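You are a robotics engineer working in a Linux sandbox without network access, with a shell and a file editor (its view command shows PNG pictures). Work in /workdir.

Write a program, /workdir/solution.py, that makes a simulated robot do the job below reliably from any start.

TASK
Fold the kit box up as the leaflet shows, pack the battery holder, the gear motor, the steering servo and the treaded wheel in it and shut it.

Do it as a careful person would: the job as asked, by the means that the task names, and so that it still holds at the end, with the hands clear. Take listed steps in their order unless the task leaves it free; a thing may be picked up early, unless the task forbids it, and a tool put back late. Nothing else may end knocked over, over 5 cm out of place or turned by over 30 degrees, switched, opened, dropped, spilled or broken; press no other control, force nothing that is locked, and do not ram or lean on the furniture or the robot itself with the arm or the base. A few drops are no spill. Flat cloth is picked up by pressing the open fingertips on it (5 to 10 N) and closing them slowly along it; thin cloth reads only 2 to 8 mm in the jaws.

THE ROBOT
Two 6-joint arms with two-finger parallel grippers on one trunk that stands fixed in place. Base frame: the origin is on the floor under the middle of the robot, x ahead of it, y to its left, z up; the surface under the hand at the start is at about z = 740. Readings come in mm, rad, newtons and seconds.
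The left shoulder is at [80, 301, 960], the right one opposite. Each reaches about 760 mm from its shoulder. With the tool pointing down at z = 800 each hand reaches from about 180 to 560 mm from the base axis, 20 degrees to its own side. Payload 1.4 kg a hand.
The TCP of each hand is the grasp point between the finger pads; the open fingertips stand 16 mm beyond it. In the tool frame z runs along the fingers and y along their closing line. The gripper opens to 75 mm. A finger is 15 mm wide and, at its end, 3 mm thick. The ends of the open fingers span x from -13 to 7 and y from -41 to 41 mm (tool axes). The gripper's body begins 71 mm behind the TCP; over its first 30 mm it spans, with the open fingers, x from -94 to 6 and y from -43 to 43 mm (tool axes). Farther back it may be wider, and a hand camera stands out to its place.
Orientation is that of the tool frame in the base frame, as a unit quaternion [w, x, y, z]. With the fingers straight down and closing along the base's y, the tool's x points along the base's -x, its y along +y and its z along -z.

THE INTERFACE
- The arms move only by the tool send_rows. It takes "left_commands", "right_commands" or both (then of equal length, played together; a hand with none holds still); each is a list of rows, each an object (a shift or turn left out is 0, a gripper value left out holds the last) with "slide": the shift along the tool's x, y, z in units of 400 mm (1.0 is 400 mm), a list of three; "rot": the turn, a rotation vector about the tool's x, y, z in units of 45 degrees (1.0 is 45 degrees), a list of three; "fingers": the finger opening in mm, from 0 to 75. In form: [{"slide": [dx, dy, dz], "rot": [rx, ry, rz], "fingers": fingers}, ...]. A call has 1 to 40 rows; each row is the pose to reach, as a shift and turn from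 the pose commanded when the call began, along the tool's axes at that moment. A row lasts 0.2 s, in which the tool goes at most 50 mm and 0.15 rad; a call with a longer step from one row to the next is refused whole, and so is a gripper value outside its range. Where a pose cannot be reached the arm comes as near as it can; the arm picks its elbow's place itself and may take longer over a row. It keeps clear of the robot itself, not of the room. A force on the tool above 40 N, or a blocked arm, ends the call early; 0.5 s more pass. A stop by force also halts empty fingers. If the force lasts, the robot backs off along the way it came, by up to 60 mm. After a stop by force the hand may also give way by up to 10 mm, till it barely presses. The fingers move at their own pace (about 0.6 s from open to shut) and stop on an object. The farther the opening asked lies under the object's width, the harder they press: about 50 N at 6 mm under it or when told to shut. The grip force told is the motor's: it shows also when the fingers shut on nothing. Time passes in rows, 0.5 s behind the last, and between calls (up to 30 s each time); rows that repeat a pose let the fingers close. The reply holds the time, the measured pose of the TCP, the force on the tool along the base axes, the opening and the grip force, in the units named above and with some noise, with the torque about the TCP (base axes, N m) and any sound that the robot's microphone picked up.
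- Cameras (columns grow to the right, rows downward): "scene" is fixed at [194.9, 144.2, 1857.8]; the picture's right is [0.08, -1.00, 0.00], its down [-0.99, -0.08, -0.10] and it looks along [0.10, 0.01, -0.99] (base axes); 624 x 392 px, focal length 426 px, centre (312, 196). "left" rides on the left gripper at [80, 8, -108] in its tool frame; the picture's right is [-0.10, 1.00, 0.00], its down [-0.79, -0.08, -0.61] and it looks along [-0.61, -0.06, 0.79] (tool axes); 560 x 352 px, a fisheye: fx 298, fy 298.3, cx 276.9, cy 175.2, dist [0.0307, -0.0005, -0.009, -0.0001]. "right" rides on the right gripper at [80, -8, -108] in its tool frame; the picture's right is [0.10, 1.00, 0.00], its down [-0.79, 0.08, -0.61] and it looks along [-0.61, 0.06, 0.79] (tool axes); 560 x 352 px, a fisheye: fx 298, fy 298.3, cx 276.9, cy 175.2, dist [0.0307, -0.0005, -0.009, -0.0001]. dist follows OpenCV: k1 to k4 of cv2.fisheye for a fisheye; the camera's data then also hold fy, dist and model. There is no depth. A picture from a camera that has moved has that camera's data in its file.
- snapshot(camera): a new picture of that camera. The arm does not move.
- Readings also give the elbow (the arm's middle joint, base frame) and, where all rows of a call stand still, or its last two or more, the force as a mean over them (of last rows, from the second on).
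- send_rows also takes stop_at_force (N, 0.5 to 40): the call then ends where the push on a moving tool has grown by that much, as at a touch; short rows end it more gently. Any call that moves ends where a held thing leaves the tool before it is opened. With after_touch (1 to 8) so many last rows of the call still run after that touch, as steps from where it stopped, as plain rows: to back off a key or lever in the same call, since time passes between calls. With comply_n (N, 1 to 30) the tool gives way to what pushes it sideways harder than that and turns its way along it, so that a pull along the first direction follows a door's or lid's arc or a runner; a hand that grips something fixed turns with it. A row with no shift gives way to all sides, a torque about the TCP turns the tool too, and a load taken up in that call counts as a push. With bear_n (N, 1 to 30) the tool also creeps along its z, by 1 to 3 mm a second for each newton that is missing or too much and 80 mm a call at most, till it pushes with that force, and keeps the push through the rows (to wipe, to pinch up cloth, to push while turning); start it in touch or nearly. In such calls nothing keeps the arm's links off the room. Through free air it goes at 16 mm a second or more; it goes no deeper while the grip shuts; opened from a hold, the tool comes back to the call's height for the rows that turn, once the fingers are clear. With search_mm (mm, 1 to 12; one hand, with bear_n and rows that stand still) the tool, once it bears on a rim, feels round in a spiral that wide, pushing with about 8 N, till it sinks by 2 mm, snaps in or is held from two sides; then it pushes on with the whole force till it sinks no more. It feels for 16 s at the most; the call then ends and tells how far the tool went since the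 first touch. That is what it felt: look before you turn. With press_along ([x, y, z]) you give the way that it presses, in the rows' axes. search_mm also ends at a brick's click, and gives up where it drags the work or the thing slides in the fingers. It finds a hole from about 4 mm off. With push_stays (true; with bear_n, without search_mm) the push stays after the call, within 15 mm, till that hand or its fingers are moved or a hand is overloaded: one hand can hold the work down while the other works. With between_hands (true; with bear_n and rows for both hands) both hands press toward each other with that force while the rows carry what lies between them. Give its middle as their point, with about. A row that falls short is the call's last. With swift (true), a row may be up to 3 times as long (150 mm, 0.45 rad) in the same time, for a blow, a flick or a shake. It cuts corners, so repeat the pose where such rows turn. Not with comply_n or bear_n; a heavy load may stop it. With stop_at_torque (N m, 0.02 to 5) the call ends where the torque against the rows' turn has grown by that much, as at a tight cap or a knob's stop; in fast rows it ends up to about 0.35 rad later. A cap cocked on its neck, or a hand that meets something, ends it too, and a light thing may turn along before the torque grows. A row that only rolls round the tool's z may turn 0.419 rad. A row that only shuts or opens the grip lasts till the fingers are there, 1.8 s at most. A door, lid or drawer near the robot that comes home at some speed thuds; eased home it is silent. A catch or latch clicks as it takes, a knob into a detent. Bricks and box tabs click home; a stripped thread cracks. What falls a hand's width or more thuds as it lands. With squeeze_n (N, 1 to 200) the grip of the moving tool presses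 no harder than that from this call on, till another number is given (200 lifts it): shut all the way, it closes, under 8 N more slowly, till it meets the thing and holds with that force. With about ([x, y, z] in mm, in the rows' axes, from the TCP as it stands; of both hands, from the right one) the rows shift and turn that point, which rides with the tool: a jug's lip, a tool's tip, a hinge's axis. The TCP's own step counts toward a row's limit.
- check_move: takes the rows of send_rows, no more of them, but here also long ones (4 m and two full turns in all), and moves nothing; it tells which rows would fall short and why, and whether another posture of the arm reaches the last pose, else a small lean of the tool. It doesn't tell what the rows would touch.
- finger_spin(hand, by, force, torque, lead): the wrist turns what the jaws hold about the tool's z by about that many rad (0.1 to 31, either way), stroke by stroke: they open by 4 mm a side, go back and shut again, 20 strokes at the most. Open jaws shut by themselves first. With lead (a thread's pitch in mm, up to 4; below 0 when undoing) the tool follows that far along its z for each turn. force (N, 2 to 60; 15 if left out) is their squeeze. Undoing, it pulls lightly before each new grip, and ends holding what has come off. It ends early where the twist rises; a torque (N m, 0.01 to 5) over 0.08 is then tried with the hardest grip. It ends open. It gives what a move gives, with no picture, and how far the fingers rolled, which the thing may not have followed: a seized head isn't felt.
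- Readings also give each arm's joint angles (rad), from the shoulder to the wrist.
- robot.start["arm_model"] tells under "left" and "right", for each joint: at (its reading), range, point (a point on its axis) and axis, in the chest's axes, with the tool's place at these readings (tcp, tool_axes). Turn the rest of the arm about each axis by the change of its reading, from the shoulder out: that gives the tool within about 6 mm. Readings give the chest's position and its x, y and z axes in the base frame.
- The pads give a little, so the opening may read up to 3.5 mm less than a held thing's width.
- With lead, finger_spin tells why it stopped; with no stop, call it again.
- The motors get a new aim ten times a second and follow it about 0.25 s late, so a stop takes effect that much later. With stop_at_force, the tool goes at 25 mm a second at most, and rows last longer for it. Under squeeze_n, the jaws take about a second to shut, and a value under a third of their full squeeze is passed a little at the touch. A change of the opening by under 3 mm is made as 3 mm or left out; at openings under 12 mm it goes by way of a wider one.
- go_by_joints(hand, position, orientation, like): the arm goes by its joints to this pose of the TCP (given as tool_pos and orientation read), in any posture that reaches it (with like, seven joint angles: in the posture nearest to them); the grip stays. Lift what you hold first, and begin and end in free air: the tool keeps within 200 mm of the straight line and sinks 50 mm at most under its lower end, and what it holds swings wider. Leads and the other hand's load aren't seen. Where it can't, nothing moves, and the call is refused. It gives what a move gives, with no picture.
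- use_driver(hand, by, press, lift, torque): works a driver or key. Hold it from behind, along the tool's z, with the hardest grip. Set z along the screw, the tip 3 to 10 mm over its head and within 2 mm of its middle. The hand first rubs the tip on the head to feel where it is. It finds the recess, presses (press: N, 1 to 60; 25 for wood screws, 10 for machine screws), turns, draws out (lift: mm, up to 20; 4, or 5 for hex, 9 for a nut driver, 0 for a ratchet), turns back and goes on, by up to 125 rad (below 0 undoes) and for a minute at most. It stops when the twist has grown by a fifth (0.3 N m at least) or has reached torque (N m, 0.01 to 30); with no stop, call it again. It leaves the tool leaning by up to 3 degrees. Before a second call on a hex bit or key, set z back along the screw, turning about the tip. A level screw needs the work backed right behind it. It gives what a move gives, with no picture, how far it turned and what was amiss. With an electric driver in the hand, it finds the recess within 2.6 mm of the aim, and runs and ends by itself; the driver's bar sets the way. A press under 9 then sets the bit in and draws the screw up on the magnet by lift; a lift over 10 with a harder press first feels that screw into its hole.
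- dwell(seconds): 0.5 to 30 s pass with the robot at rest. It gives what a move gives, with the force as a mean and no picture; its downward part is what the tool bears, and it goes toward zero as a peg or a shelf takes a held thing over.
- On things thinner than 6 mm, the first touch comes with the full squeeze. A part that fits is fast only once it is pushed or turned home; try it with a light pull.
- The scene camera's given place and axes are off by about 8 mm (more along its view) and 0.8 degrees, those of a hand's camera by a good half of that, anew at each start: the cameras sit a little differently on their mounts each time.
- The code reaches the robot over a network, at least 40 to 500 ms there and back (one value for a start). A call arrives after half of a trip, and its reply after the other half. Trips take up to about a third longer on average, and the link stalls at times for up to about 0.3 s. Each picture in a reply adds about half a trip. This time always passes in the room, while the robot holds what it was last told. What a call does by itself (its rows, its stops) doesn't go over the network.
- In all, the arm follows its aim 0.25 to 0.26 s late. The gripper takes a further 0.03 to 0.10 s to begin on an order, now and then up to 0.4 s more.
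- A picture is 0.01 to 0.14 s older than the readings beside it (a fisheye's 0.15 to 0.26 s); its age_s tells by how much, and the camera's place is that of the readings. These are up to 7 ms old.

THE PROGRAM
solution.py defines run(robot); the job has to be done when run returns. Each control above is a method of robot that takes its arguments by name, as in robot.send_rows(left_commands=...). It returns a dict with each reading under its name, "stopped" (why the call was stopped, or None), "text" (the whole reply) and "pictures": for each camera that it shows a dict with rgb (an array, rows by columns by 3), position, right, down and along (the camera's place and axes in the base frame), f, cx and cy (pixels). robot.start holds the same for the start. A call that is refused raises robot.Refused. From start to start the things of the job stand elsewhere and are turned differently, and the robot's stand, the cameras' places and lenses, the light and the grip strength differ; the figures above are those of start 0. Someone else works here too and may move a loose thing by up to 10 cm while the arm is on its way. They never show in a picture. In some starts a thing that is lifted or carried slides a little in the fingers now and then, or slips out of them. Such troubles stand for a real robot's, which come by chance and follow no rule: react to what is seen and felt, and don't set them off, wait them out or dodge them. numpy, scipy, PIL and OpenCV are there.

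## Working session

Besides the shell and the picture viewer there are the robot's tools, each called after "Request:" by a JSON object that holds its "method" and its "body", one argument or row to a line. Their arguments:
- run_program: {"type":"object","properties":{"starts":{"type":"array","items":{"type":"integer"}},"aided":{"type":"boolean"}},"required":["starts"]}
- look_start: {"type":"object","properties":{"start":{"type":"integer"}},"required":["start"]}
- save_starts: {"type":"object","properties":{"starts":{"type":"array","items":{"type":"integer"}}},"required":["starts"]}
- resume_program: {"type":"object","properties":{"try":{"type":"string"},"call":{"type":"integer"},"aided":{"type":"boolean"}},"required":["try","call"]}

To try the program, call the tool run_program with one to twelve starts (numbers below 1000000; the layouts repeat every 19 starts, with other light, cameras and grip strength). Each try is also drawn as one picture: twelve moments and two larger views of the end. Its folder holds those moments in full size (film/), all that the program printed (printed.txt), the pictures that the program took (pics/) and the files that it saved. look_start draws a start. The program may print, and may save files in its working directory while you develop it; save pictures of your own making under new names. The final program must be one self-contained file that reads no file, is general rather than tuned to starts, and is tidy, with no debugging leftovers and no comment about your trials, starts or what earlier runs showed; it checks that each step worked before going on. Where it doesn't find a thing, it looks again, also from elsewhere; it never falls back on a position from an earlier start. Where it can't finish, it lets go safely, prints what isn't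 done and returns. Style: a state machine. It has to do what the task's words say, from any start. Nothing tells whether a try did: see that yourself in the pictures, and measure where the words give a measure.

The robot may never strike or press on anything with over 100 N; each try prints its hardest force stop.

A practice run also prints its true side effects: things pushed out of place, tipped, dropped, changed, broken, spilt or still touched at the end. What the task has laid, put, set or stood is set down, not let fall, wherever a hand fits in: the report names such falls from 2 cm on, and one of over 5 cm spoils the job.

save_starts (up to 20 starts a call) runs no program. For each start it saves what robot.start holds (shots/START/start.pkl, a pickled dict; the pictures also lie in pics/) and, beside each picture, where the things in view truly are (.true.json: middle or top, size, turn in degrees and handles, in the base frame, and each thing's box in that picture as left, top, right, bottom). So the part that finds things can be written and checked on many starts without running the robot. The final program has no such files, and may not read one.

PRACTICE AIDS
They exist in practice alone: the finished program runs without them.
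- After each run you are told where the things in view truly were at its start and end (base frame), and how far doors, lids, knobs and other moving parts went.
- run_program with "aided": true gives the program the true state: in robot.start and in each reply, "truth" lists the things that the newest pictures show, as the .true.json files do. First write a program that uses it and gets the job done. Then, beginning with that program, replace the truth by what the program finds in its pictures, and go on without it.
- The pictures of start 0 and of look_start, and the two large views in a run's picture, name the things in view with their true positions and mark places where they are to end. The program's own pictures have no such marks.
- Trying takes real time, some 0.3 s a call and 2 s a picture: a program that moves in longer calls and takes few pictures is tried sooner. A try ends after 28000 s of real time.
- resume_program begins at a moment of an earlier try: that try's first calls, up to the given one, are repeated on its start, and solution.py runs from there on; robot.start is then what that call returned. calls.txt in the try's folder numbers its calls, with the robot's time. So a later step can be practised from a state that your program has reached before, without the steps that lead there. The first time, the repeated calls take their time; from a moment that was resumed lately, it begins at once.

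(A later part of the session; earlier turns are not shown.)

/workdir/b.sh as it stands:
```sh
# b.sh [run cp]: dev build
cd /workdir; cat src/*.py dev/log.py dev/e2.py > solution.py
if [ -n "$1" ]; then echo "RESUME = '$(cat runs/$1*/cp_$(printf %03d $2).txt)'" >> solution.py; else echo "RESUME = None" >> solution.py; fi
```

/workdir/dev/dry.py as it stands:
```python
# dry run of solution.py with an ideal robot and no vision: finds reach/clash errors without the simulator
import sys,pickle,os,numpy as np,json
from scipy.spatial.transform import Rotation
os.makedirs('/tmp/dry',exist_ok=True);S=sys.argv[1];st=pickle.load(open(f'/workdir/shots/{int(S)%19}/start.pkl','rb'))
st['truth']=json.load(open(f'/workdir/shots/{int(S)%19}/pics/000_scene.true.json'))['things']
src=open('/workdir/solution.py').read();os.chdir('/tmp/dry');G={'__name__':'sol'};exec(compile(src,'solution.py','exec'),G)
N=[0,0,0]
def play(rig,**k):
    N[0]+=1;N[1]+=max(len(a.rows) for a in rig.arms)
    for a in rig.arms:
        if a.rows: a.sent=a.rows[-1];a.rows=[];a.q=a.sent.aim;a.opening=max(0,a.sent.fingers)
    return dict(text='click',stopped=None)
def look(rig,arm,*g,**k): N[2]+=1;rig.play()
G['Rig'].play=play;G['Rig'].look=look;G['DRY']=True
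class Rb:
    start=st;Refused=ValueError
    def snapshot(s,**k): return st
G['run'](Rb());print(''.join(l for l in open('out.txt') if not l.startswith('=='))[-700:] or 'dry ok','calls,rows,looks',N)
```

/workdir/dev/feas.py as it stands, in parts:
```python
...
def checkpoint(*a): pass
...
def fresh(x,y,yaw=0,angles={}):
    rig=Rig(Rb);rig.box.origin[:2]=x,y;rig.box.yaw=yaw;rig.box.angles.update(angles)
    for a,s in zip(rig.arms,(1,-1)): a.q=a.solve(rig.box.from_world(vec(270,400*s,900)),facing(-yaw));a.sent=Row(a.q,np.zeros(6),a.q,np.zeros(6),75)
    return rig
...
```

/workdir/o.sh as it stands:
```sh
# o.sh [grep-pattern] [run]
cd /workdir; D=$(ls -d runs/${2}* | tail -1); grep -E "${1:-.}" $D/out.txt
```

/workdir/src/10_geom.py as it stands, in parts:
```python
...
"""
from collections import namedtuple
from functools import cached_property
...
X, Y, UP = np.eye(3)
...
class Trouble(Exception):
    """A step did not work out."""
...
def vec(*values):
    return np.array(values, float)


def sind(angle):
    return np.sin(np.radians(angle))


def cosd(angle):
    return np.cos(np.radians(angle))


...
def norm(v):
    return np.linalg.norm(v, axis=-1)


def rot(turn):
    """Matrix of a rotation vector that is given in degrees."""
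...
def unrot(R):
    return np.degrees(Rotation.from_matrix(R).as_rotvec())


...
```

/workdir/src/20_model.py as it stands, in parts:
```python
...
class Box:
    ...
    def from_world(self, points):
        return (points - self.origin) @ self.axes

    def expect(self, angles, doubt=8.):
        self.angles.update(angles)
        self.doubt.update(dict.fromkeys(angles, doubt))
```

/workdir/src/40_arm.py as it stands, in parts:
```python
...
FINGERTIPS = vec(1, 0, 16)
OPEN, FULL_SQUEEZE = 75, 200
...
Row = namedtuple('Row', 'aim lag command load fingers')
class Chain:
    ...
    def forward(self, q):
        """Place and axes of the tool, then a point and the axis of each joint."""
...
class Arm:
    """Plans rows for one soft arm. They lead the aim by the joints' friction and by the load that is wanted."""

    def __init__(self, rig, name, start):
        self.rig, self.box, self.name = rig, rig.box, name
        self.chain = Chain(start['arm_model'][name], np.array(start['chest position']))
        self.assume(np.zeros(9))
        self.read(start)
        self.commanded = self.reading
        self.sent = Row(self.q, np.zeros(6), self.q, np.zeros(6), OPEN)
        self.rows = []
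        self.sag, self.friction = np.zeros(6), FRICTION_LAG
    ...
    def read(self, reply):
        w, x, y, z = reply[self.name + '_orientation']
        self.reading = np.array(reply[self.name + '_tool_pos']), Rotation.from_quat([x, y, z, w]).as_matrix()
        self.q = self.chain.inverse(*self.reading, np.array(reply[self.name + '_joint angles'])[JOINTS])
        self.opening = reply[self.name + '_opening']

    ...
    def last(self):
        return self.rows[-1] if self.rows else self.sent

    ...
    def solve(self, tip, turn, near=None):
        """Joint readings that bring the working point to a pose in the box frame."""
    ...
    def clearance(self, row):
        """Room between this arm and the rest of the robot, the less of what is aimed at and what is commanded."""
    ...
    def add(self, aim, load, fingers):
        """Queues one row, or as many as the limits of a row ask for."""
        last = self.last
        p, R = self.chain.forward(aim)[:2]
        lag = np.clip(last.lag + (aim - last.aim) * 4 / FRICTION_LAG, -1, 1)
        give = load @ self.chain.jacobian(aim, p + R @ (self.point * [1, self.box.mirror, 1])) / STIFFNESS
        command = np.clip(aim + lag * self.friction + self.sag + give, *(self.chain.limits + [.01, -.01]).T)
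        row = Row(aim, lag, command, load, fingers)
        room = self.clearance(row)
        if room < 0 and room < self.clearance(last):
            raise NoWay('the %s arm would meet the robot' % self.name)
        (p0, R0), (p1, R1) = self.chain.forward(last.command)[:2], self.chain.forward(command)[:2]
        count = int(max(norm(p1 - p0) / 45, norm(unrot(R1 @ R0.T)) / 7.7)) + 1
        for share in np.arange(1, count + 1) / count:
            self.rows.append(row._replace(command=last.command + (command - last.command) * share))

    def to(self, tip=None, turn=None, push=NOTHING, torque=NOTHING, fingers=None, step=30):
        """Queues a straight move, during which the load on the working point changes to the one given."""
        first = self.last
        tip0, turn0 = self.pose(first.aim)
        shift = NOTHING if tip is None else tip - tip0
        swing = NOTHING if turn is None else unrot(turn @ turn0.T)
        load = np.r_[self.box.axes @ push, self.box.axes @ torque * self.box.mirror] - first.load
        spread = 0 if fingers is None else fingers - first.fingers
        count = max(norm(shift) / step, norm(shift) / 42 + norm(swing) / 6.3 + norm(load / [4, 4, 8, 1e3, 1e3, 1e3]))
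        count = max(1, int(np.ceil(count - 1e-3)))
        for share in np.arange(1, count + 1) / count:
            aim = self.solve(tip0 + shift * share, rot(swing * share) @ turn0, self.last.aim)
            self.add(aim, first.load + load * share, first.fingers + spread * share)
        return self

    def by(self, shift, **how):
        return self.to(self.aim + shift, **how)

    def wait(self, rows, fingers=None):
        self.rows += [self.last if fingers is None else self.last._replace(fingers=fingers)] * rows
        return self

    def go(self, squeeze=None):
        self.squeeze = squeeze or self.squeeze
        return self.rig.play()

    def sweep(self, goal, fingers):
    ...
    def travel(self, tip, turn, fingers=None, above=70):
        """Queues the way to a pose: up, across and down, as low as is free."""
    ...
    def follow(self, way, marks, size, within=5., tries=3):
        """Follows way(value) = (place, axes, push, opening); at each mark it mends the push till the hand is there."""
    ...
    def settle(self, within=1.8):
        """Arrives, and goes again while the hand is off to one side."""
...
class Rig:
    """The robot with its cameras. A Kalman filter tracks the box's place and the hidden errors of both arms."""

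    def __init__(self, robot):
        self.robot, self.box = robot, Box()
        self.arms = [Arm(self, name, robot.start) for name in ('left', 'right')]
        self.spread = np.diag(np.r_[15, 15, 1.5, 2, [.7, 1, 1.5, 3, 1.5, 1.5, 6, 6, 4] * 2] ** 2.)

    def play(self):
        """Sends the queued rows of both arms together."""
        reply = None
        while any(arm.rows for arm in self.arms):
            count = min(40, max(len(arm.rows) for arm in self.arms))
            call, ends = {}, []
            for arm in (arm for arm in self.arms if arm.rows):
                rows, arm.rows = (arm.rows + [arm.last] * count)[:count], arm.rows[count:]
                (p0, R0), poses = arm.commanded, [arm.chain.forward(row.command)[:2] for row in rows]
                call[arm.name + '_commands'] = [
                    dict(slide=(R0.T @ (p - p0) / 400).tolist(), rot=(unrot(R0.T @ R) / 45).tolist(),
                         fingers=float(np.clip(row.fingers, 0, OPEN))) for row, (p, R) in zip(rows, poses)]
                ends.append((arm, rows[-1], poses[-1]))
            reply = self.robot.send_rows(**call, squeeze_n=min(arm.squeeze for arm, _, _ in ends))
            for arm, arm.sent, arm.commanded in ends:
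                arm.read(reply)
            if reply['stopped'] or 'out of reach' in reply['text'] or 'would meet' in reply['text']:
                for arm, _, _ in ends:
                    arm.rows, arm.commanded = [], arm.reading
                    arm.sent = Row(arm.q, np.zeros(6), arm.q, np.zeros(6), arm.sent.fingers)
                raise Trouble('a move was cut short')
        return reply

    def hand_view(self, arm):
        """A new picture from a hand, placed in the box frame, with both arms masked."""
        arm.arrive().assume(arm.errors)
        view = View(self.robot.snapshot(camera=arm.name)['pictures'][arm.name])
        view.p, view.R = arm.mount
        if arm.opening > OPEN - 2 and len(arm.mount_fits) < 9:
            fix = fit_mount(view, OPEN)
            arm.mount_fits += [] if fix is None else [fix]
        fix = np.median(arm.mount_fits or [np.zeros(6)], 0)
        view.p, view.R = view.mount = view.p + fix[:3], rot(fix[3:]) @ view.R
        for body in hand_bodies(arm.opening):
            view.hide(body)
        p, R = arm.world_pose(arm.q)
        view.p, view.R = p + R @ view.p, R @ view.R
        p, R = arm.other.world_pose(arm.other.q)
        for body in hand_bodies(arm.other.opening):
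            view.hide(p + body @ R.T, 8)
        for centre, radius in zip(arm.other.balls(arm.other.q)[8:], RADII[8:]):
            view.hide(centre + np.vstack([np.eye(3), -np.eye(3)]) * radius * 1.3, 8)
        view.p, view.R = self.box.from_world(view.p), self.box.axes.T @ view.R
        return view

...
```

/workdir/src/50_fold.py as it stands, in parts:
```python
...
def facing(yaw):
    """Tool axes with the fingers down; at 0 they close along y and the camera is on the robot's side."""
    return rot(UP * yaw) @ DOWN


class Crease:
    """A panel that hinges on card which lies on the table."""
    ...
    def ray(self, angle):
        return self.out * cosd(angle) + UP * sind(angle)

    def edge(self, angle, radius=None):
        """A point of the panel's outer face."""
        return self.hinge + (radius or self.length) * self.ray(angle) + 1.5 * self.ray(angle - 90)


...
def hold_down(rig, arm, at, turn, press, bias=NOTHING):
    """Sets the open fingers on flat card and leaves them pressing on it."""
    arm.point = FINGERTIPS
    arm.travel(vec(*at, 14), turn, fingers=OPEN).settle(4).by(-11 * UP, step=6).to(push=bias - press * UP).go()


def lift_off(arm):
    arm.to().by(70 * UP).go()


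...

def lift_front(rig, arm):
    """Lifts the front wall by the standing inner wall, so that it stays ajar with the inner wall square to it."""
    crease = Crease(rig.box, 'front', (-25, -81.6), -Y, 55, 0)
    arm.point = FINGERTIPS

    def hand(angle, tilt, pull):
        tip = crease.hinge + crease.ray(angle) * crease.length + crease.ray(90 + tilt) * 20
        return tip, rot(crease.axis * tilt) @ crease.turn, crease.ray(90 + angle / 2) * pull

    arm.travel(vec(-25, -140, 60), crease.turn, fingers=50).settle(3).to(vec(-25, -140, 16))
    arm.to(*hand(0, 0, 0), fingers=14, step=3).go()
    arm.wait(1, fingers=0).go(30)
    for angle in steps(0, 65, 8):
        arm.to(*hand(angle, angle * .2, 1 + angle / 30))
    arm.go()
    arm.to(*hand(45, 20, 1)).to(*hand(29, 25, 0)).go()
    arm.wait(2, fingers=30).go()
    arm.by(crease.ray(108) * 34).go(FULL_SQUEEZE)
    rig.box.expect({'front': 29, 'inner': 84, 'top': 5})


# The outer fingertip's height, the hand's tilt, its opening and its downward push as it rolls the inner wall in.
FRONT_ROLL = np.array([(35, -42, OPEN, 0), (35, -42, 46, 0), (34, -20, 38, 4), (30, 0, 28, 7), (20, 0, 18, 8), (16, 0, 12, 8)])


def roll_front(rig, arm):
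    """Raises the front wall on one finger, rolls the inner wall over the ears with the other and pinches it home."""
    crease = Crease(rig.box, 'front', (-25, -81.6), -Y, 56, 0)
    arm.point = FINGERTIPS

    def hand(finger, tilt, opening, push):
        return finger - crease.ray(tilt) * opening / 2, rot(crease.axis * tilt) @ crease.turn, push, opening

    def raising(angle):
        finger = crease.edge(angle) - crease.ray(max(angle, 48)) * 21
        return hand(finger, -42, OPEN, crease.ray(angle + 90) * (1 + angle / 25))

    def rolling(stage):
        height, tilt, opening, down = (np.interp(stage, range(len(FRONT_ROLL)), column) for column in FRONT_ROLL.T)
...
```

```bash
cd /workdir && sh o.sh; ls runs/048*/film
```

```text
*141 r main -25,-79,16 e1,-1,1 r0,0,-0 F2,-2,-3 o16/1 top=50
*142 r follow -62,-79,22 e-3,3,1 r1,1,0 F-6,0,-0 o14/7 top=42
#143 r main -62,-79,22 e0,3,0 r1,0,-0 F0,0,1 o14/6 
   ! send_rows ['stopped in row 2 (right hand): the held thing left the tool; the commanded pose is now the measured one']
*144 r main -63,-76,23 e0,0,0 r0,0,0 F-1,0,0 o12/6 top=46
Traceback (most recent call last):
<run_path>.Trouble: a move was cut short
00_245s.png
01_245s.png
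02_259s.png
03_259s.png
04_259s.png
05_259s.png
06_273s.png
07_273s.png
08_273s.png
09_273s.png
10_284s.png
11_284s.png
```

```bash
cd /workdir && python3 - <<'E'
s=open('src/40_arm.py').read()
old=s[s.index("        (p0, R0), (p1, R1) = self.chain.forward(last.command)[:2]"):s.index("    def to(self, tip=None")]
new='''        self.rows += self.bridge(last.command, row)

    def bridge(self, command, row):
        """As many rows as it takes to get from a command to a row."""
        (p0, R0), (p1, R1) = self.chain.forward(command)[:2], self.chain.forward(row.command)[:2]
        count = int(max(norm(p1 - p0) / 45, norm(unrot(R1 @ R0.T)) / 7.7)) + 1
        return [row._replace(command=command + (row.command - command) * (i + 1) / count) for i in range(count)]

'''
s=s.replace(old,new).replace('"""Queues one row, or as many as the limits of a row ask for."""','"""Queues the command that should bring the joints to these readings under this load."""')
old=s[s.index("    def play(self):"):s.index("    def hand_view(")]
new='''    def play(self):
        """Sends the queued rows of both arms together."""
        while any(arm.rows for arm in self.arms):
            count = min(40, max(len(arm.rows) for arm in self.arms))
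            batch = {arm: (arm.rows + [arm.last] * count)[:count] for arm in self.arms if arm.rows}
            reply = self.robot.send_rows(squeeze_n=min(arm.squeeze for arm in batch),
                                         **{arm.name + '_commands': arm.encode(rows) for arm, rows in batch.items()})
            self.heard += reply['text']
            fell_short = 'out of reach' in reply['text'] or 'would meet' in reply['text']
            for arm, rows in batch.items():
                arm.read(reply)
                arm.rows, arm.sent = arm.rows[count:], rows[-1]
                arm.commanded = arm.reading if reply['stopped'] or fell_short else arm.chain.forward(arm.sent.command)[:2]
                if 'left the tool' in (reply['stopped'] or '') and not arm.carrying:
                    # Card that gives way in the fingers reads like a thing that was lost.
                    row = min(count, max(1, int(re.search(r'row (\\d+)', reply['text'] + ' row 40')[1])))
                    arm.rows = arm.bridge(arm.q, rows[row - 1]) + rows[row:] + arm.rows
                elif reply['stopped'] or fell_short:
                    arm.rows, arm.sent = [], Row(arm.q, np.zeros(6), arm.q, np.zeros(6), arm.sent.fingers)
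                    fell_short = True
            if fell_short:
                raise Trouble('a move was cut short')

'''
s=s.replace(old,new)
s=s.replace('''    def go(self, squeeze=None):
        self.squeeze = squeeze or self.squeeze
        return self.rig.play()
''','''    def encode(self, rows):
        (p0, R0), poses = self.commanded, [self.chain.forward(row.command)[:2] for row in rows]
        return [dict(slide=(R0.T @ (p - p0) / 400).tolist(), rot=(unrot(R0.T @ R) / 45).tolist(),
                     fingers=float(np.clip(row.fingers, 0, OPEN))) for row, (p, R) in zip(rows, poses)]

    def go(self, squeeze=None):
        self.squeeze = squeeze or self.squeeze
        self.rig.play()
        return self
''')
s=s.replace('''    """Plans rows for one soft arm. They lead the aim by the joints' friction and by the load that is wanted."""
''','''    """Plans rows for one soft arm. They lead the aim by the joints' friction and by the load that is wanted."""
    carrying = False
''')
s=s.replace('''hidden errors of both arms."""
''','''hidden errors of both arms."""
    heard = ''
''')
open('src/40_arm.py','w').write(s)
s=open('src/10_geom.py').read()
s=s.replace("from collections import","import re\nfrom collections import")
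open('src/10_geom.py','w').write(s)
E
sh b.sh 044 140; python3 dev/dry.py 3 | tail -3
```

```text
dry ok calls,rows,looks [15, 37, 0]
```

Request:
{"method": "resume_program", "body": {
  "try": "044_start3",
  "call": 140,
  "aided": true
}}

```text
start 3: the program ran to its end; ended at 294 s after 14 calls; force stops 0; side effects: kit box front is still touched; kit box inner is still touched; kit box roll is still touched; picture: runs/049_start3/film.png
truly, at the start (base frame, mm): kit box middle [357.0, -132.0, 741.0], turned -9.0 degrees; battery holder middle [438.0, -417.0, 749.0], turned 53.0 degrees; kit box inside top [357.0, -130.0, 743.0], turned -9.0 degrees; gear motor middle [441.0, 262.0, 749.0], turned -70.0 degrees; steering servo middle [284.0, 199.0, 749.0], turned -140.0 degrees; treaded wheel middle [612.0, -343.0, 749.0], turned 178.0 degrees; kit box left lid wing middle [291.0, 91.0, 741.0], turned to 0.0 degrees (shut 90.0, open 0.0); kit box left back ear middle [265.0, -11.0, 741.0], turned to 0.0 degrees (shut 90.0, open 0.0); kit box lid middle [390.0, 72.0, 741.0], turned to 0.0 degrees (shut 90.0, open 0.0); kit box back wall middle [374.0, -27.0, 741.0], turned to -0.0 degrees (shut 90.0, open 0.0); kit box lid flap middle [405.0, 167.0, 741.0], turned to 0.0 degrees (shut 90.0, open 0.0); kit box left side middle [248.0, -114.0, 741.0], turned to 0.0 degrees (shut 90.0, open 0.0); kit box right lid wing middle [489.0, 59.0, 741.0], turned to 0.0 degrees (shut 90.0, open 0.0); kit box right back ear middle [483.0, -45.0, 741.0], turned to 0.0 degrees (shut 90.0, open 0.0); kit box right side middle [466.0, -149.0, 741.0], turned to 0.0 degrees (shut 90.0, open 0.0); kit box left front ear middle [231.0, -220.0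, 741.0], turned to -0.0 degrees (shut 90.0, open 0.0)
truly, at the end (base frame, mm): kit box middle [382.0, -141.0, 742.0], turned -6.0 degrees; battery holder middle [438.0, -417.0, 749.0], turned 53.0 degrees; kit box inside top [382.0, -140.0, 743.0], turned -6.0 degrees; gear motor middle [441.0, 262.0, 749.0], turned -70.0 degrees; steering servo middle [284.0, 199.0, 749.0], turned -140.0 degrees; treaded wheel middle [612.0, -343.0, 749.0], turned 178.0 degrees; kit box left front ear middle [316.0, -213.0, 767.0], turned to 90.0 degrees (shut 90.0, open 0.0); kit box inner wall middle [374.0, -215.0, 770.0], turned to 121.6 degrees (shut 90.0, open 0.0); kit box front wall middle [374.0, -222.0, 766.0], turned to 90.5 degrees (shut 90.0, open 0.0); kit box wall top middle [374.0, -219.0, 792.0], turned to 53.2 degrees (shut 90.0, open 0.0); kit box back wall middle [394.0, -36.0, 742.0], turned to 0.0 degrees (shut 90.0, open 0.0); kit box left side middle [296.0, -132.0, 767.0], turned to 88.7 degrees (shut 90.0, open 0.0); kit box right side middle [469.0, -151.0, 766.0], turned to 88.7 degrees (shut 90.0, open 0.0); kit box right back ear middle [485.0, -47.0, 765.0], turned to -11.6 degrees (shut 90.0, open 0.0); kit box left back ear middle [307.0, -28.0, 766.0], turned to 0.4 degrees (shut 90.0, open 0.0); kit box lid middle [404.0, 64.0, 742.0], turned to -0.0 degrees (shut 90.0, open 0.0)
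truly, parts that move: kit box left lid wing turns from 90 (shut) to 0 (open) degrees: 0 at the start, 0 to 0 on the way, 0 at the end; kit box left back ear turns from 90 (shut) to 0 (open) degrees: 0 at the start, 0 to 0.4 on the way, 0.4 at the end; kit box lid turns from 90 (shut) to 0 (open) degrees: 0 at the start, 0 to 0 on the way, -0 at the end; kit box back wall turns from 90 (shut) to 0 (open) degrees: -0 at the start, -0.1 to -0 on the way, 0 at the end; kit box lid flap turns from 90 (shut) to 0 (open) degrees: 0 at the start, 0 to 0 on the way, 0 at the end; kit box left side turns from 90 (shut) to 0 (open) degrees: 0 at the start, 0 to 89.5 on the way, 88.7 at the end; kit box right lid wing turns from 90 (shut) to 0 (open) degrees: 0 at the start, 0 to 0 on the way, 0 at the end; kit box right back ear turns from 90 (shut) to 0 (open) degrees: 0 at the start, -11.6 to 0 on the way, -11.6 at the end
```

```bash
cd /workdir && sh o.sh; ls runs/049*/film | tr '\n' ' '
```

```text
*141 r main -25,-79,16 e1,-1,1 r0,0,-0 F2,-2,-3 o16/1 top=50
*142 r follow -62,-79,22 e16,4,-1 r1,-3,0 F-8,1,1 o14/5 top=44
#143 r follow -62,-79,22 e10,3,0 r1,-2,-0 F-7,1,0 o14/6 
#144 r follow -62,-79,22 e-3,3,2 r0,1,0 F-8,-2,1 o14/4 
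#145 r main -62,-79,22 e0,2,1 r0,0,-0 F0,-1,-0 o13/4 
   ! send_rows ['stopped in row 2 (right hand): the held thing left the tool; the commanded pose is now the measured one']
*147 r main -62,-79,22 e-1,2,1 r0,0,-0 F1,0,1 o11/11 top=50
#148 r main -62,-79,22 e-1,1,1 r0,0,-0 F3,1,-0 o11/10 
*149 r main -62,-79,22 e-1,0,2 r0,0,0 F3,1,-0 o10/8 top=52
#150 r main -62,-79,22 e-1,1,2 r0,0,0 F4,1,0 o10/8 
*151 r main 54,-79,66 e-1,0,0 r1,1,-0 F-1,0,-9 o10/6 inner=122
#152 r main 54,-79,66 e-4,0,-9 r1,2,0 F0,0,-12 o12/8 
#153 r main 54,-79,66 e-4,0,-9 r1,2,1 F-2,0,-17 o12/6 
   ! send_rows ['stops so far: 1', 'stopped in row 2 (right hand): the arm was blocked (hand on something outside); the commanded pose is now the measured one']
*154 r main 49,-79,58 e0,0,0 r0,0,0 F0,0,-1 o11/5 box=382,-141,742,-6,0
Traceback (most recent call last):
<run_path>.Trouble: a move was cut short
00_276s.png 01_276s.png 02_276s.png 03_291s.png 04_291s.png 05_291s.png 06_291s.png 07_291s.png 08_291s.png 09_294s.png 10_294s.png 11_294s.png 
```

```bash
cd /workdir && python3 -c "
from PIL import Image
im=Image.open('runs/049_start3/film.png'); print(im.size)
im=Image.open('runs/049_start3/film/11_294s.png'); print(im.size)"; tail -3 runs/049*/calls.txt | cut -c1-300
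```

```text
(1280, 1000)
(640, 400)
152 291.3 s send_rows
153 292.4 s send_rows
154 293.9 s send_rows
```

View /workdir/runs/049_start3/film.png

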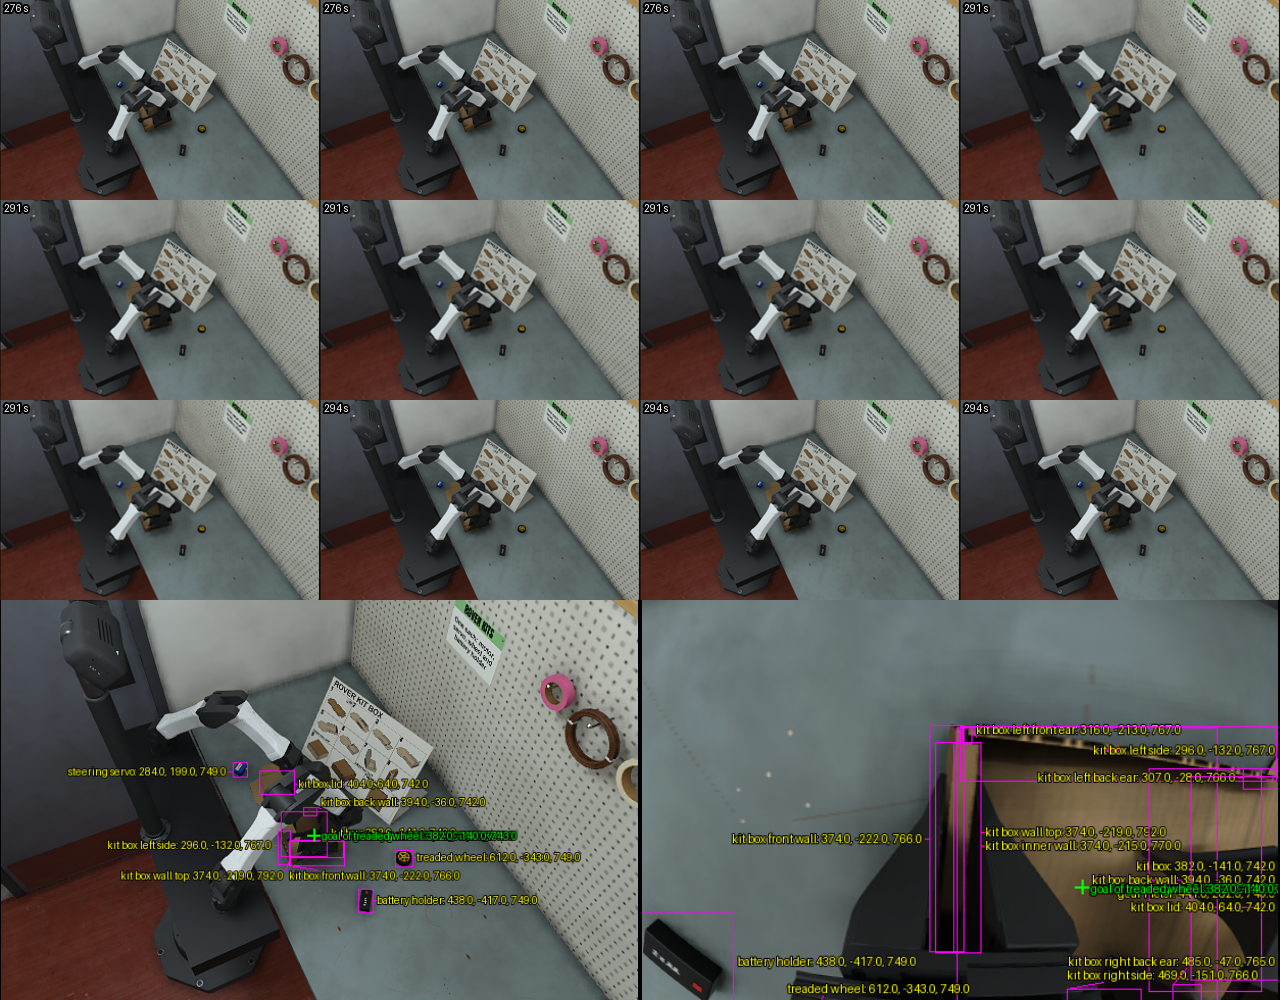

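```bash
cd /workdir
cat > dev/e2.py <<'E'
def park(arm):
    s = 1 if arm.name == 'left' else -1
    arm.travel(arm.box.from_world(vec(280, 400 * s, 900)), facing(0)).go()
LEANING = rot(X * -38) @ facing(-90)
def main(robot, rig):
    L, R = rig.arms; box = rig.box
    R.wait(2, fingers=15).go()
    R.follow(lambda u: (vec(u, -79, 22), facing(0), -5 * X, 15), [-25, -65], 6, 5, 4)
    R.to(turn=rot(Y * -10) @ facing(0)).go()
    R.wait(2, fingers=0).go(10)
    checkpoint(rig, 'slid')
    L.to().by(vec(0, 0, 30)).go()
    T = rot(X * -45) @ facing(-90)
    L.to(vec(55, 0, 70), T, fingers=0).to(vec(55, -75, 70)).settle(2)
    L.to(vec(55, -75, 55)).go()
    for f in (8, 16, 22, 27, 32):
        L.to(push=-f * UP).wait(1).go()
    checkpoint(rig, 'pressed')
    L.to().by(vec(0, 30, 30)).go()
    R.wait(2, fingers=30).go()
    R.by(60 * UP).go()
    checkpoint(rig, 'open')
E
sh b.sh 044 140; python3 dev/dry.py 3 | tail -4
```

```text
    raise NoWay('the %s arm would meet the robot' % self.name)
sol.NoWay: the left arm would meet the robot

 calls,rows,looks [5, 21, 0]
```

```bash
cd /workdir && cat dev/dry.py dev/feas.py dev/lib.py
```

```text
# dry run of solution.py with an ideal robot and no vision: finds reach/clash errors without the simulator
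import sys,pickle,os,numpy as np,json
from scipy.spatial.transform import Rotation
os.makedirs('/tmp/dry',exist_ok=True);S=sys.argv[1];st=pickle.load(open(f'/workdir/shots/{int(S)%19}/start.pkl','rb'))
st['truth']=json.load(open(f'/workdir/shots/{int(S)%19}/pics/000_scene.true.json'))['things']
src=open('/workdir/solution.py').read();os.chdir('/tmp/dry');G={'__name__':'sol'};exec(compile(src,'solution.py','exec'),G)
N=[0,0,0]
def play(rig,**k):
    N[0]+=1;N[1]+=max(len(a.rows) for a in rig.arms)
    for a in rig.arms:
        if a.rows: a.sent=a.rows[-1];a.rows=[];a.q=a.sent.aim;a.opening=max(0,a.sent.fingers)
    return dict(text='click',stopped=None)
def look(rig,arm,*g,**k): N[2]+=1;rig.play()
G['Rig'].play=play;G['Rig'].look=look;G['DRY']=True
class Rb:
    start=st;Refused=ValueError
    def snapshot(s,**k): return st
G['run'](Rb());print(''.join(l for l in open('out.txt') if not l.startswith('=='))[-700:] or 'dry ok','calls,rows,looks',N)
exec(open('/workdir/dev/lib.py').read());DEV={}
def checkpoint(*a): pass
def play(rig,**k):
    for a in rig.arms:
        if a.rows: a.sent=a.rows[-1];a.rows=[];a.q=a.sent.aim;a.opening=max(0,a.sent.fingers)
    return dict(text='click',stopped=None)
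Rig.play=play;Rig.look=lambda rig,*a,**k:rig.play()
class Rb: start=pickle.load(open('/workdir/shots/4/start.pkl','rb'))
def fresh(x,y,yaw=0,angles={}):
    rig=Rig(Rb);rig.box.origin[:2]=x,y;rig.box.yaw=yaw;rig.box.angles.update(angles)
    for a,s in zip(rig.arms,(1,-1)): a.q=a.solve(rig.box.from_world(vec(270,400*s,900)),facing(-yaw));a.sent=Row(a.q,np.zeros(6),a.q,np.zeros(6),75)
    return rig
def grid(ops,angles={},xs=range(340,441,20),ys=range(-200,51,50),yaw=0):
    print('    ',*[n.ljust(len(ys))[:len(ys)] for n in ops],' y',*ys)
    for x in xs:
        o=[]
        for op in ops.values():
            t=''
            for y in ys:
                try: op(fresh(x,y,yaw,angles));t+='#'
                except NoWay as e: t+='c' if 'meet' in str(e) else 'b' if 'brush' in str(e) else '.'
            o.append(t)
        print(x,'',*o)
import glob,pickle,time,json,sys
exec(''.join(open(f).read() for f in sorted(glob.glob('/workdir/src/*.py'))).replace('    mismatch = np','    view.dbg = flat[good], target[good], normal[good], is_slot[good]\n    mismatch = np'))
np.set_printoptions(suppress=True,precision=1,linewidth=150)
TP=pickle.load(open('/workdir/dev/trueposes.pkl','rb'))
def q2R(q): return Rotation.from_quat([q[1],q[2],q[3],q[0]]).as_matrix()
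```

```bash
cd /workdir && cat > /tmp/s1.py <<'E'
exec(open('/workdir/dev/feas.py').read())
rig=fresh(384,-140,-6);L,R=rig.arms
res=[]
def put(a,tip,T,f):
    q=a.solve(tip,T);a.sent=Row(q,np.zeros(6),q,np.zeros(6),f);return a.sent
Ls=[]
for xl,lx,ly,yaw in product((-70,-30,30,70),(-35,-50),(-25,0,20),(-130,-90,-45,0)):
    try: Ls.append(((xl,lx,ly,yaw),put(L,vec(xl,-76,55),rot(X*lx)@rot(Y*ly)@facing(yaw),0)))
    except NoWay: pass
for xr,ty in product((-68,60),(-25,-10,10,25)):
    try: put(R,vec(xr,-79,24),rot(Y*ty)@facing(0),9)
    except NoWay: continue
    for k,row in Ls:
        L.sent=row;res.append((round(min(L.clearance(row),R.clearance(R.sent))),xr,ty,k))
for r in sorted(res)[::-1][:14]: print(r)
print(sorted({k[0] for k,_ in Ls}))
E
python3 /tmp/s1.py
```

```text
(40, 60, 10, (-70, -50, 0, -130))
(38, 60, 10, (-30, -50, -25, -130))
(37, 60, 10, (-70, -50, -25, -90))
(30, 60, 10, (-70, -35, -25, -90))
(26, 60, 10, (-70, -35, -25, -130))
(25, 60, 10, (-70, -50, -25, -130))
(24, 60, 10, (-30, -50, -25, 0))
(24, 60, -10, (-70, -50, -25, -130))
(24, -68, -10, (30, -50, 0, 0))
(22, 60, 10, (-30, -35, -25, -130))
(20, 60, 10, (-70, -50, 0, 0))
(19, 60, 10, (30, -50, -25, 0))
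(19, 60, 10, (-70, -35, 0, -130))
(17, 60, -10, (-30, -50, -25, 0))
[-70, -30, 30, 70]
```

```bash
cd /workdir && cat > dev/e2.py <<'E'
def main(robot, rig):
    L, R = rig.arms; box = rig.box
    R.wait(2, fingers=17).go()
    R.follow(lambda u: (vec(u, -79, 22), facing(0), 6 * X, 17), [-25, 20, 60], 8, 8, 4)
    R.to(turn=rot(Y * 10) @ facing(0)).go()
    R.wait(2, fingers=0).go(10)
    L.to().by(vec(0, 0, 30)).go()
    T = rot(X * -35) @ rot(Y * -20) @ facing(-90)
    L.to(vec(-20, 10, 90), T, fingers=0).to(vec(-62, -30, 80)).to(vec(-62, -79, 70)).settle(2)
    checkpoint(rig, 'slid')
    L.to(vec(-62, -79, 57)).go()
    for f in (8, 16, 22, 27, 32):
        L.to(push=-f * UP + 2 * Y).wait(1).go()
    checkpoint(rig, 'pressed')
    L.to().by(vec(0, 30, 30)).go()
    R.wait(2, fingers=30).go()
    R.by(60 * UP).go()
    checkpoint(rig, 'open')
E
sh b.sh 044 140; python3 dev/dry.py 3 | tail -4
```

```text
dry ok calls,rows,looks [16, 67, 0]
```

Request:
{"method": "resume_program", "body": {
  "try": "044_start3",
  "call": 140,
  "aided": true
}}

```text
start 3: the program ran to its end; ended at 300 s after 15 calls; force stops 0; side effects: kit box is still touched; kit box front is still touched; kit box inner is still touched; kit box left side is still touched; picture: runs/050_start3/film.png
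truly, at the start (base frame, mm): kit box middle [357.0, -132.0, 741.0], turned -9.0 degrees; battery holder middle [438.0, -417.0, 749.0], turned 53.0 degrees; kit box inside top [357.0, -130.0, 743.0], turned -9.0 degrees; gear motor middle [441.0, 262.0, 749.0], turned -70.0 degrees; steering servo middle [284.0, 199.0, 749.0], turned -140.0 degrees; treaded wheel middle [612.0, -343.0, 749.0], turned 178.0 degrees; kit box left lid wing middle [291.0, 91.0, 741.0], turned to 0.0 degrees (shut 90.0, open 0.0); kit box left back ear middle [265.0, -11.0, 741.0], turned to 0.0 degrees (shut 90.0, open 0.0); kit box lid middle [390.0, 72.0, 741.0], turned to 0.0 degrees (shut 90.0, open 0.0); kit box back wall middle [374.0, -27.0, 741.0], turned to -0.0 degrees (shut 90.0, open 0.0); kit box lid flap middle [405.0, 167.0, 741.0], turned to 0.0 degrees (shut 90.0, open 0.0); kit box left side middle [248.0, -114.0, 741.0], turned to 0.0 degrees (shut 90.0, open 0.0); kit box right lid wing middle [489.0, 59.0, 741.0], turned to 0.0 degrees (shut 90.0, open 0.0); kit box right back ear middle [483.0, -45.0, 741.0], turned to 0.0 degrees (shut 90.0, open 0.0); kit box right side middle [466.0, -149.0, 741.0], turned to 0.0 degrees (shut 90.0, open 0.0); kit box left front ear middle [231.0, -220.0, 741.0], turned to -0.0 degrees (shut 90.0, open 0.0)
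truly, at the end (base frame, mm): kit box middle [377.0, -135.0, 743.0], turned -6.0 degrees; battery holder middle [438.0, -417.0, 749.0], turned 53.0 degrees; kit box inside top [377.0, -133.0, 744.0], turned -6.0 degrees; gear motor middle [441.0, 262.0, 749.0], turned -70.0 degrees; treaded wheel middle [612.0, -343.0, 749.0], turned 178.0 degrees; kit box left side middle [290.0, -126.0, 766.0], turned to 88.0 degrees (shut 90.0, open 0.0); kit box wall top middle [368.0, -213.0, 793.0], turned to 44.9 degrees (shut 90.0, open 0.0); kit box inner wall middle [369.0, -206.0, 772.0], turned to 124.0 degrees (shut 90.0, open 0.0); kit box front wall middle [368.0, -216.0, 767.0], turned to 90.5 degrees (shut 90.0, open 0.0); kit box right side middle [463.0, -144.0, 768.0], turned to 88.3 degrees (shut 90.0, open 0.0); kit box left back ear middle [301.0, -21.0, 765.0], turned to 0.4 degrees (shut 90.0, open 0.0); kit box back wall middle [388.0, -30.0, 743.0], turned to 0.0 degrees (shut 90.0, open 0.0); kit box right back ear middle [480.0, -41.0, 768.0], turned to -11.6 degrees (shut 90.0, open 0.0); kit box lid middle [399.0, 70.0, 743.0], turned to -0.0 degrees (shut 90.0, open 0.0); kit box left lid wing middle [300.0, 84.0, 742.0], turned to 0.9 degrees (shut 90.0, open 0.0); kit box right lid wing middle [499.0, 62.0, 744.0], turned to -1.5 degrees (shut 90.0, open 0.0)
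truly, parts that move: kit box left lid wing turns from 90 (shut) to 0 (open) degrees: 0 at the start, 0 to 0.9 on the way, 0.9 at the end; kit box left back ear turns from 90 (shut) to 0 (open) degrees: 0 at the start, 0 to 0.4 on the way, 0.4 at the end; kit box lid turns from 90 (shut) to 0 (open) degrees: 0 at the start, -0.1 to 0 on the way, -0 at the end; kit box back wall turns from 90 (shut) to 0 (open) degrees: -0 at the start, -0 to 0.1 on the way, 0 at the end; kit box lid flap turns from 90 (shut) to 0 (open) degrees: 0 at the start, 0 to 0 on the way, 0 at the end; kit box left side turns from 90 (shut) to 0 (open) degrees: 0 at the start, 0 to 89.5 on the way, 88 at the end; kit box right lid wing turns from 90 (shut) to 0 (open) degrees: 0 at the start, -1.5 to 0 on the way, -1.5 at the end; kit box right back ear turns from 90 (shut) to 0 (open) degrees: 0 at the start, -11.6 to 0 on the way, -11.6 at the end
```

```bash
cd /workdir && sh o.sh
```

```text
*141 r main -25,-79,16 e0,-1,1 r0,0,0 F2,-2,-3 o17/1 top=48
*142 r follow 20,-79,22 e0,3,0 r0,0,0 F9,0,-1 o15/4 box=388,-141,741,-4,0 top=40
*143 r follow 60,-79,22 e0,4,2 r1,0,1 F9,0,-2 o15/3 box=392,-143,741,-3,0
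*144 r main 60,-79,22 e0,5,4 r1,0,0 F-3,-2,-2 o18 top=38
*145 r main 60,-79,22 e-1,4,4 r1,0,0 F-1,0,-3 o14/8 top=40
#146 l main 0,25,33 e1,1,-2 r1,0,0 F-3,1,1 o75 
*147 l main -62,-79,70 e2,-1,2 r0,0,-0 F2,-4,-0 o0/42 top=43
#148 l main -62,-79,70 e1,-1,1 r0,0,0 F0,0,-0 o0/42 
#149 l main -62,-79,70 e0,1,-3 r0,0,-0 F0,1,1 o0/42 
== CP 149 slid
#150 l main -62,-79,57 e0,0,3 r0,0,-0 F0,0,-1 o0/42 
#151 l main -62,-79,57 e-6,25,-23 r5,2,1 F-2,1,-9 o0/42 
#152 l main -62,-79,57 e-10,26,-27 r6,3,1 F-1,2,-16 o0/42 
#153 l main -62,-79,57 e-12,28,-31 r6,4,1 F-3,6,-19 o0/42 
*154 l main -62,-79,57 e-14,58,-57 r12,6,2 F-7,5,-20 o0/42 box=377,-136,743,-6,1 top=45
   ! send_rows ['stops so far: 1', 'stopped in row 2 (left hand): the arm was blocked; the commanded pose is now the measured one']
#155 l main -64,-29,10 e0,0,0 r0,0,0 F0,-2,-2 o0/42 
Traceback (most recent call last):
<run_path>.Trouble: a move was cut short
```

```bash
cd /workdir && cat > dev/e2.py <<'E'
def main(robot, rig):
    L, R = rig.arms; box = rig.box
    def hand(t, h, o): return vec(-25, -83, h) + vec(0, cosd(t), sind(t)) * o / 2, rot(X * t) @ facing(0)
    R.wait(2, fingers=24).go()
    R.to(*hand(0, 30, 24)).to(*hand(45, 29, 28), fingers=28).go()
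    for f in (10, 20, 28): R.to(push=vec(0, f / 4, -f)).wait(1).go()
    checkpoint(rig, 'pressed')
    for t in (38, 30, 22, 14, 6, 0):
        o = 23 * sind(t) + 10 * cosd(t)
        R.to(*hand(t, 29, o), vec(0, t / 9, -28), fingers=max(o - 3, 12) if t > 10 else 0).wait(1).go()
    checkpoint(rig, 'rolled')
    R.to().go()
    R.wait(2, fingers=30).go()
    R.by(60 * UP).go()
    checkpoint(rig, 'open')
E
sh b.sh 044 140; python3 dev/dry.py 3 | tail -4
```

```text
dry ok calls,rows,looks [14, 46, 0]
```

Request:
{"method": "resume_program", "body": {
  "try": "044_start3",
  "call": 140,
  "aided": true
}}

```text
start 3: the program ran to its end; ended at 298 s after 14 calls; force stops 0; side effects: kit box is still touched; picture: runs/051_start3/film.png
truly, at the start (base frame, mm): kit box middle [357.0, -132.0, 741.0], turned -9.0 degrees; battery holder middle [438.0, -417.0, 749.0], turned 53.0 degrees; kit box inside top [357.0, -130.0, 743.0], turned -9.0 degrees; gear motor middle [441.0, 262.0, 749.0], turned -70.0 degrees; steering servo middle [284.0, 199.0, 749.0], turned -140.0 degrees; treaded wheel middle [612.0, -343.0, 749.0], turned 178.0 degrees; kit box left lid wing middle [291.0, 91.0, 741.0], turned to 0.0 degrees (shut 90.0, open 0.0); kit box left back ear middle [265.0, -11.0, 741.0], turned to 0.0 degrees (shut 90.0, open 0.0); kit box lid middle [390.0, 72.0, 741.0], turned to 0.0 degrees (shut 90.0, open 0.0); kit box back wall middle [374.0, -27.0, 741.0], turned to -0.0 degrees (shut 90.0, open 0.0); kit box lid flap middle [405.0, 167.0, 741.0], turned to 0.0 degrees (shut 90.0, open 0.0); kit box left side middle [248.0, -114.0, 741.0], turned to 0.0 degrees (shut 90.0, open 0.0); kit box right lid wing middle [489.0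, 59.0, 741.0], turned to 0.0 degrees (shut 90.0, open 0.0); kit box right back ear middle [483.0, -45.0, 741.0], turned to 0.0 degrees (shut 90.0, open 0.0); kit box right side middle [466.0, -149.0, 741.0], turned to 0.0 degrees (shut 90.0, open 0.0); kit box left front ear middle [231.0, -220.0, 741.0], turned to -0.0 degrees (shut 90.0, open 0.0)
truly, at the end (base frame, mm): kit box middle [385.0, -140.0, 741.0], turned -6.0 degrees; battery holder middle [438.0, -417.0, 749.0], turned 53.0 degrees; kit box inside top [385.0, -138.0, 743.0], turned -6.0 degrees; gear motor middle [441.0, 262.0, 749.0], turned -70.0 degrees; steering servo middle [284.0, 199.0, 749.0], turned -140.0 degrees; treaded wheel middle [612.0, -343.0, 749.0], turned 178.0 degrees; kit box inner wall middle [375.0, -228.0, 794.0], turned to 77.7 degrees (shut 90.0, open 0.0); kit box back wall middle [396.0, -35.0, 742.0], turned to 0.0 degrees (shut 90.0, open 0.0); kit box wall top middle [373.0, -250.0, 783.0], turned to 30.3 degrees (shut 90.0, open 0.0); kit box left front ear middle [313.0, -213.0, 771.0], turned to 86.6 degrees (shut 90.0, open 0.0); kit box front wall middle [374.0, -235.0, 761.0], turned to 53.0 degrees (shut 90.0, open 0.0); kit box right side middle [474.0, -149.0, 765.0], turned to 82.4 degrees (shut 90.0, open 0.0); kit box left side middle [293.0, -130.0, 765.0], turned to 77.4 degrees (shut 90.0, open 0.0); kit box right back ear middle [490.0, -46.0, 765.0], turned to -11.6 degrees (shut 90.0, open 0.0); kit box left back ear middle [305.0, -25.0, 765.0], turned to 0.4 degrees (shut 90.0, open 0.0); kit box lid middle [407.0, 65.0, 742.0], turned to -0.0 degrees (shut 90.0, open 0.0)
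truly, parts that move: kit box left lid wing turns from 90 (shut) to 0 (open) degrees: 0 at the start, 0 to 0 on the way, 0 at the end; kit box left back ear turns from 90 (shut) to 0 (open) degrees: 0 at the start, 0 to 0.4 on the way, 0.4 at the end; kit box lid turns from 90 (shut) to 0 (open) degrees: 0 at the start, 0 to 0 on the way, -0 at the end; kit box back wall turns from 90 (shut) to 0 (open) degrees: -0 at the start, -0 to -0 on the way, 0 at the end; kit box lid flap turns from 90 (shut) to 0 (open) degrees: 0 at the start, 0 to 0 on the way, 0 at the end; kit box left side turns from 90 (shut) to 0 (open) degrees: 0 at the start, 0 to 89.5 on the way, 77.4 at the end; kit box right lid wing turns from 90 (shut) to 0 (open) degrees: 0 at the start, 0 to 0 on the way, 0 at the end; kit box right back ear turns from 90 (shut) to 0 (open) degrees: 0 at the start, -11.6 to 0 on the way, -11.6 at the end
```

```bash
cd /workdir && sh o.sh
```

```text
*141 r main -25,-79,16 e1,-1,1 r0,0,-0 F0,-2,-3 o24/1 top=44
*142 r main -25,-73,39 e0,-2,0 r-1,1,-0 F2,2,-1 o28/2 front=83 inner=93 s+=85 s-=85 top=28
*143 r main -25,-73,39 e0,-2,-9 r-1,0,1 F0,-1,-5 o28/1 front=88 inner=106 top=32
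*144 r main -25,-73,39 e-1,-1,-13 r-2,-1,1 F0,0,-12 o29/6 top=36
*145 r main -25,-73,39 e-1,0,-15 r-2,-1,1 F0,0,-20 o29/9 s+=87 s-=87
== CP 145 pressed
*146 r main -25,-74,36 e0,-1,-10 r-3,-1,1 F-1,-2,-23 o23/50 inner=113 top=38
*147 r main -25,-74,34 e1,-1,-8 r-2,-1,1 F0,0,-23 o19/25 front=90 inner=118 top=40
*148 r main -25,-75,32 e1,-1,-7 r-2,-1,1 F1,1,-22 o16/14 inner=121 top=43
*149 r main -25,-76,31 e1,-1,-10 r-2,-1,1 F1,-1,-18 o14/11 top=49
*150 r main -25,-77,30 e1,-2,-10 r-2,-1,1 F2,-3,-23 o9/55 top=58
#151 r main -25,-78,29 e1,0,-10 r0,0,0 F4,1,-23 o8/54 
== CP 151 rolled
#152 r main -25,-78,29 e0,1,-8 r0,0,0 F3,2,5 o8/54 
*153 r main -25,-78,29 e-1,3,-6 r0,0,0 F0,-1,2 o30 inner=111 top=42
*154 r main -25,-78,89 e-1,3,1 r0,0,0 F0,1,0 o30 fe-=87 front=53 inner=78 s+=82 s-=77 top=30
== CP 154 open
```

```bash
cd /workdir
python3 - <<'E'
s=open('/workdir/src/50_fold.py').read()
a=s.index('def lift_front('); b=s.index("# The outer fingertip's height")
s=s[:a]+'''def lift_front(rig, arm):
    """Slips one finger under the edge of the inner wall and lifts it till the front wall stays ajar."""
    crease = Crease(rig.box, 'front', (-20, -81.6), -Y, 79.5, 0)
    arm.point = FINGERTIPS

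    def hand(angle):
        tilt = np.interp(angle, [0, 95], [-55, -25])
        push = crease.ray(angle + 90) * np.interp(angle, [5, 20], [0, 3])
        return crease.edge(angle) - crease.ray(tilt) * OPEN / 2, rot(crease.axis * tilt) @ crease.turn, push, OPEN

    tip, turn = hand(5)[:2]
    arm.travel(tip - 25 * Y, turn, fingers=OPEN, above=110).settle(3).follow(hand, [5, 50, 90], 7)
    arm.to(*hand(70)[:2]).to(*hand(45)[:2])
    rig.box.expect({'front': 43, 'inner': 24})


def crease_top(rig, arm):
    """Grips the inner wall and the narrow top together and twists them over, so that the top's lower crease bends."""
    crease = Crease(rig.box, 'front', (-20, -81.6), -Y, 47.9, 0)

    def hand(front, top, press=0):
        tip = crease.hinge + crease.ray(front) * crease.length + crease.ray(front + top) * 2.5
        return tip, rot(crease.axis * (front + top - 90)) @ crease.turn, -press * crease.ray(front)

    arm.to(*hand(50, 0))
    rig.look(arm)
    arm.to(*hand(50, 0), fingers=30).to(*hand(55, 0), fingers=14).settle()
    arm.wait(1, fingers=0).go()
    arm.to(*hand(65, 0)).go()
    checkpoint(rig, 'deep')
    lift_off(arm.other); hold_down(rig, arm.other, (0, 235), LEANING, 25, -4 * Y)
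    for front, top, press in (65, 15, 10), (65, 40, 10), (60, 70, 10), (55, 90, 10), (50, 108, 10), (50, 80, 5), (50, 55, 0):
        arm.to(*hand(front, top, press)).go()
    arm.wait(1, fingers=25).by(crease.ray(105) * 65).go()
    rig.box.expect({'front': 45, 'top': 55, 'inner': 3})


'''+s[b:]
open('/workdir/src/50_fold.py','w').write(s)
E
cat > dev/e2.py <<'E'
LEANING = rot(X * -38) @ facing(-90)
def main(robot, rig):
    L, R = rig.arms; box = rig.box
    lift_front(rig, R)
    crease_top(rig, R)
    checkpoint(rig, 'top')
E
sh b.sh 047 117; python3 dev/dry.py 3 | tail -4
```

```text
    raise NoWay('a pose is beyond the joints of the %s arm' % self.name)
sol.NoWay: a pose is beyond the joints of the right arm

 calls,rows,looks [14, 88, 1]
```

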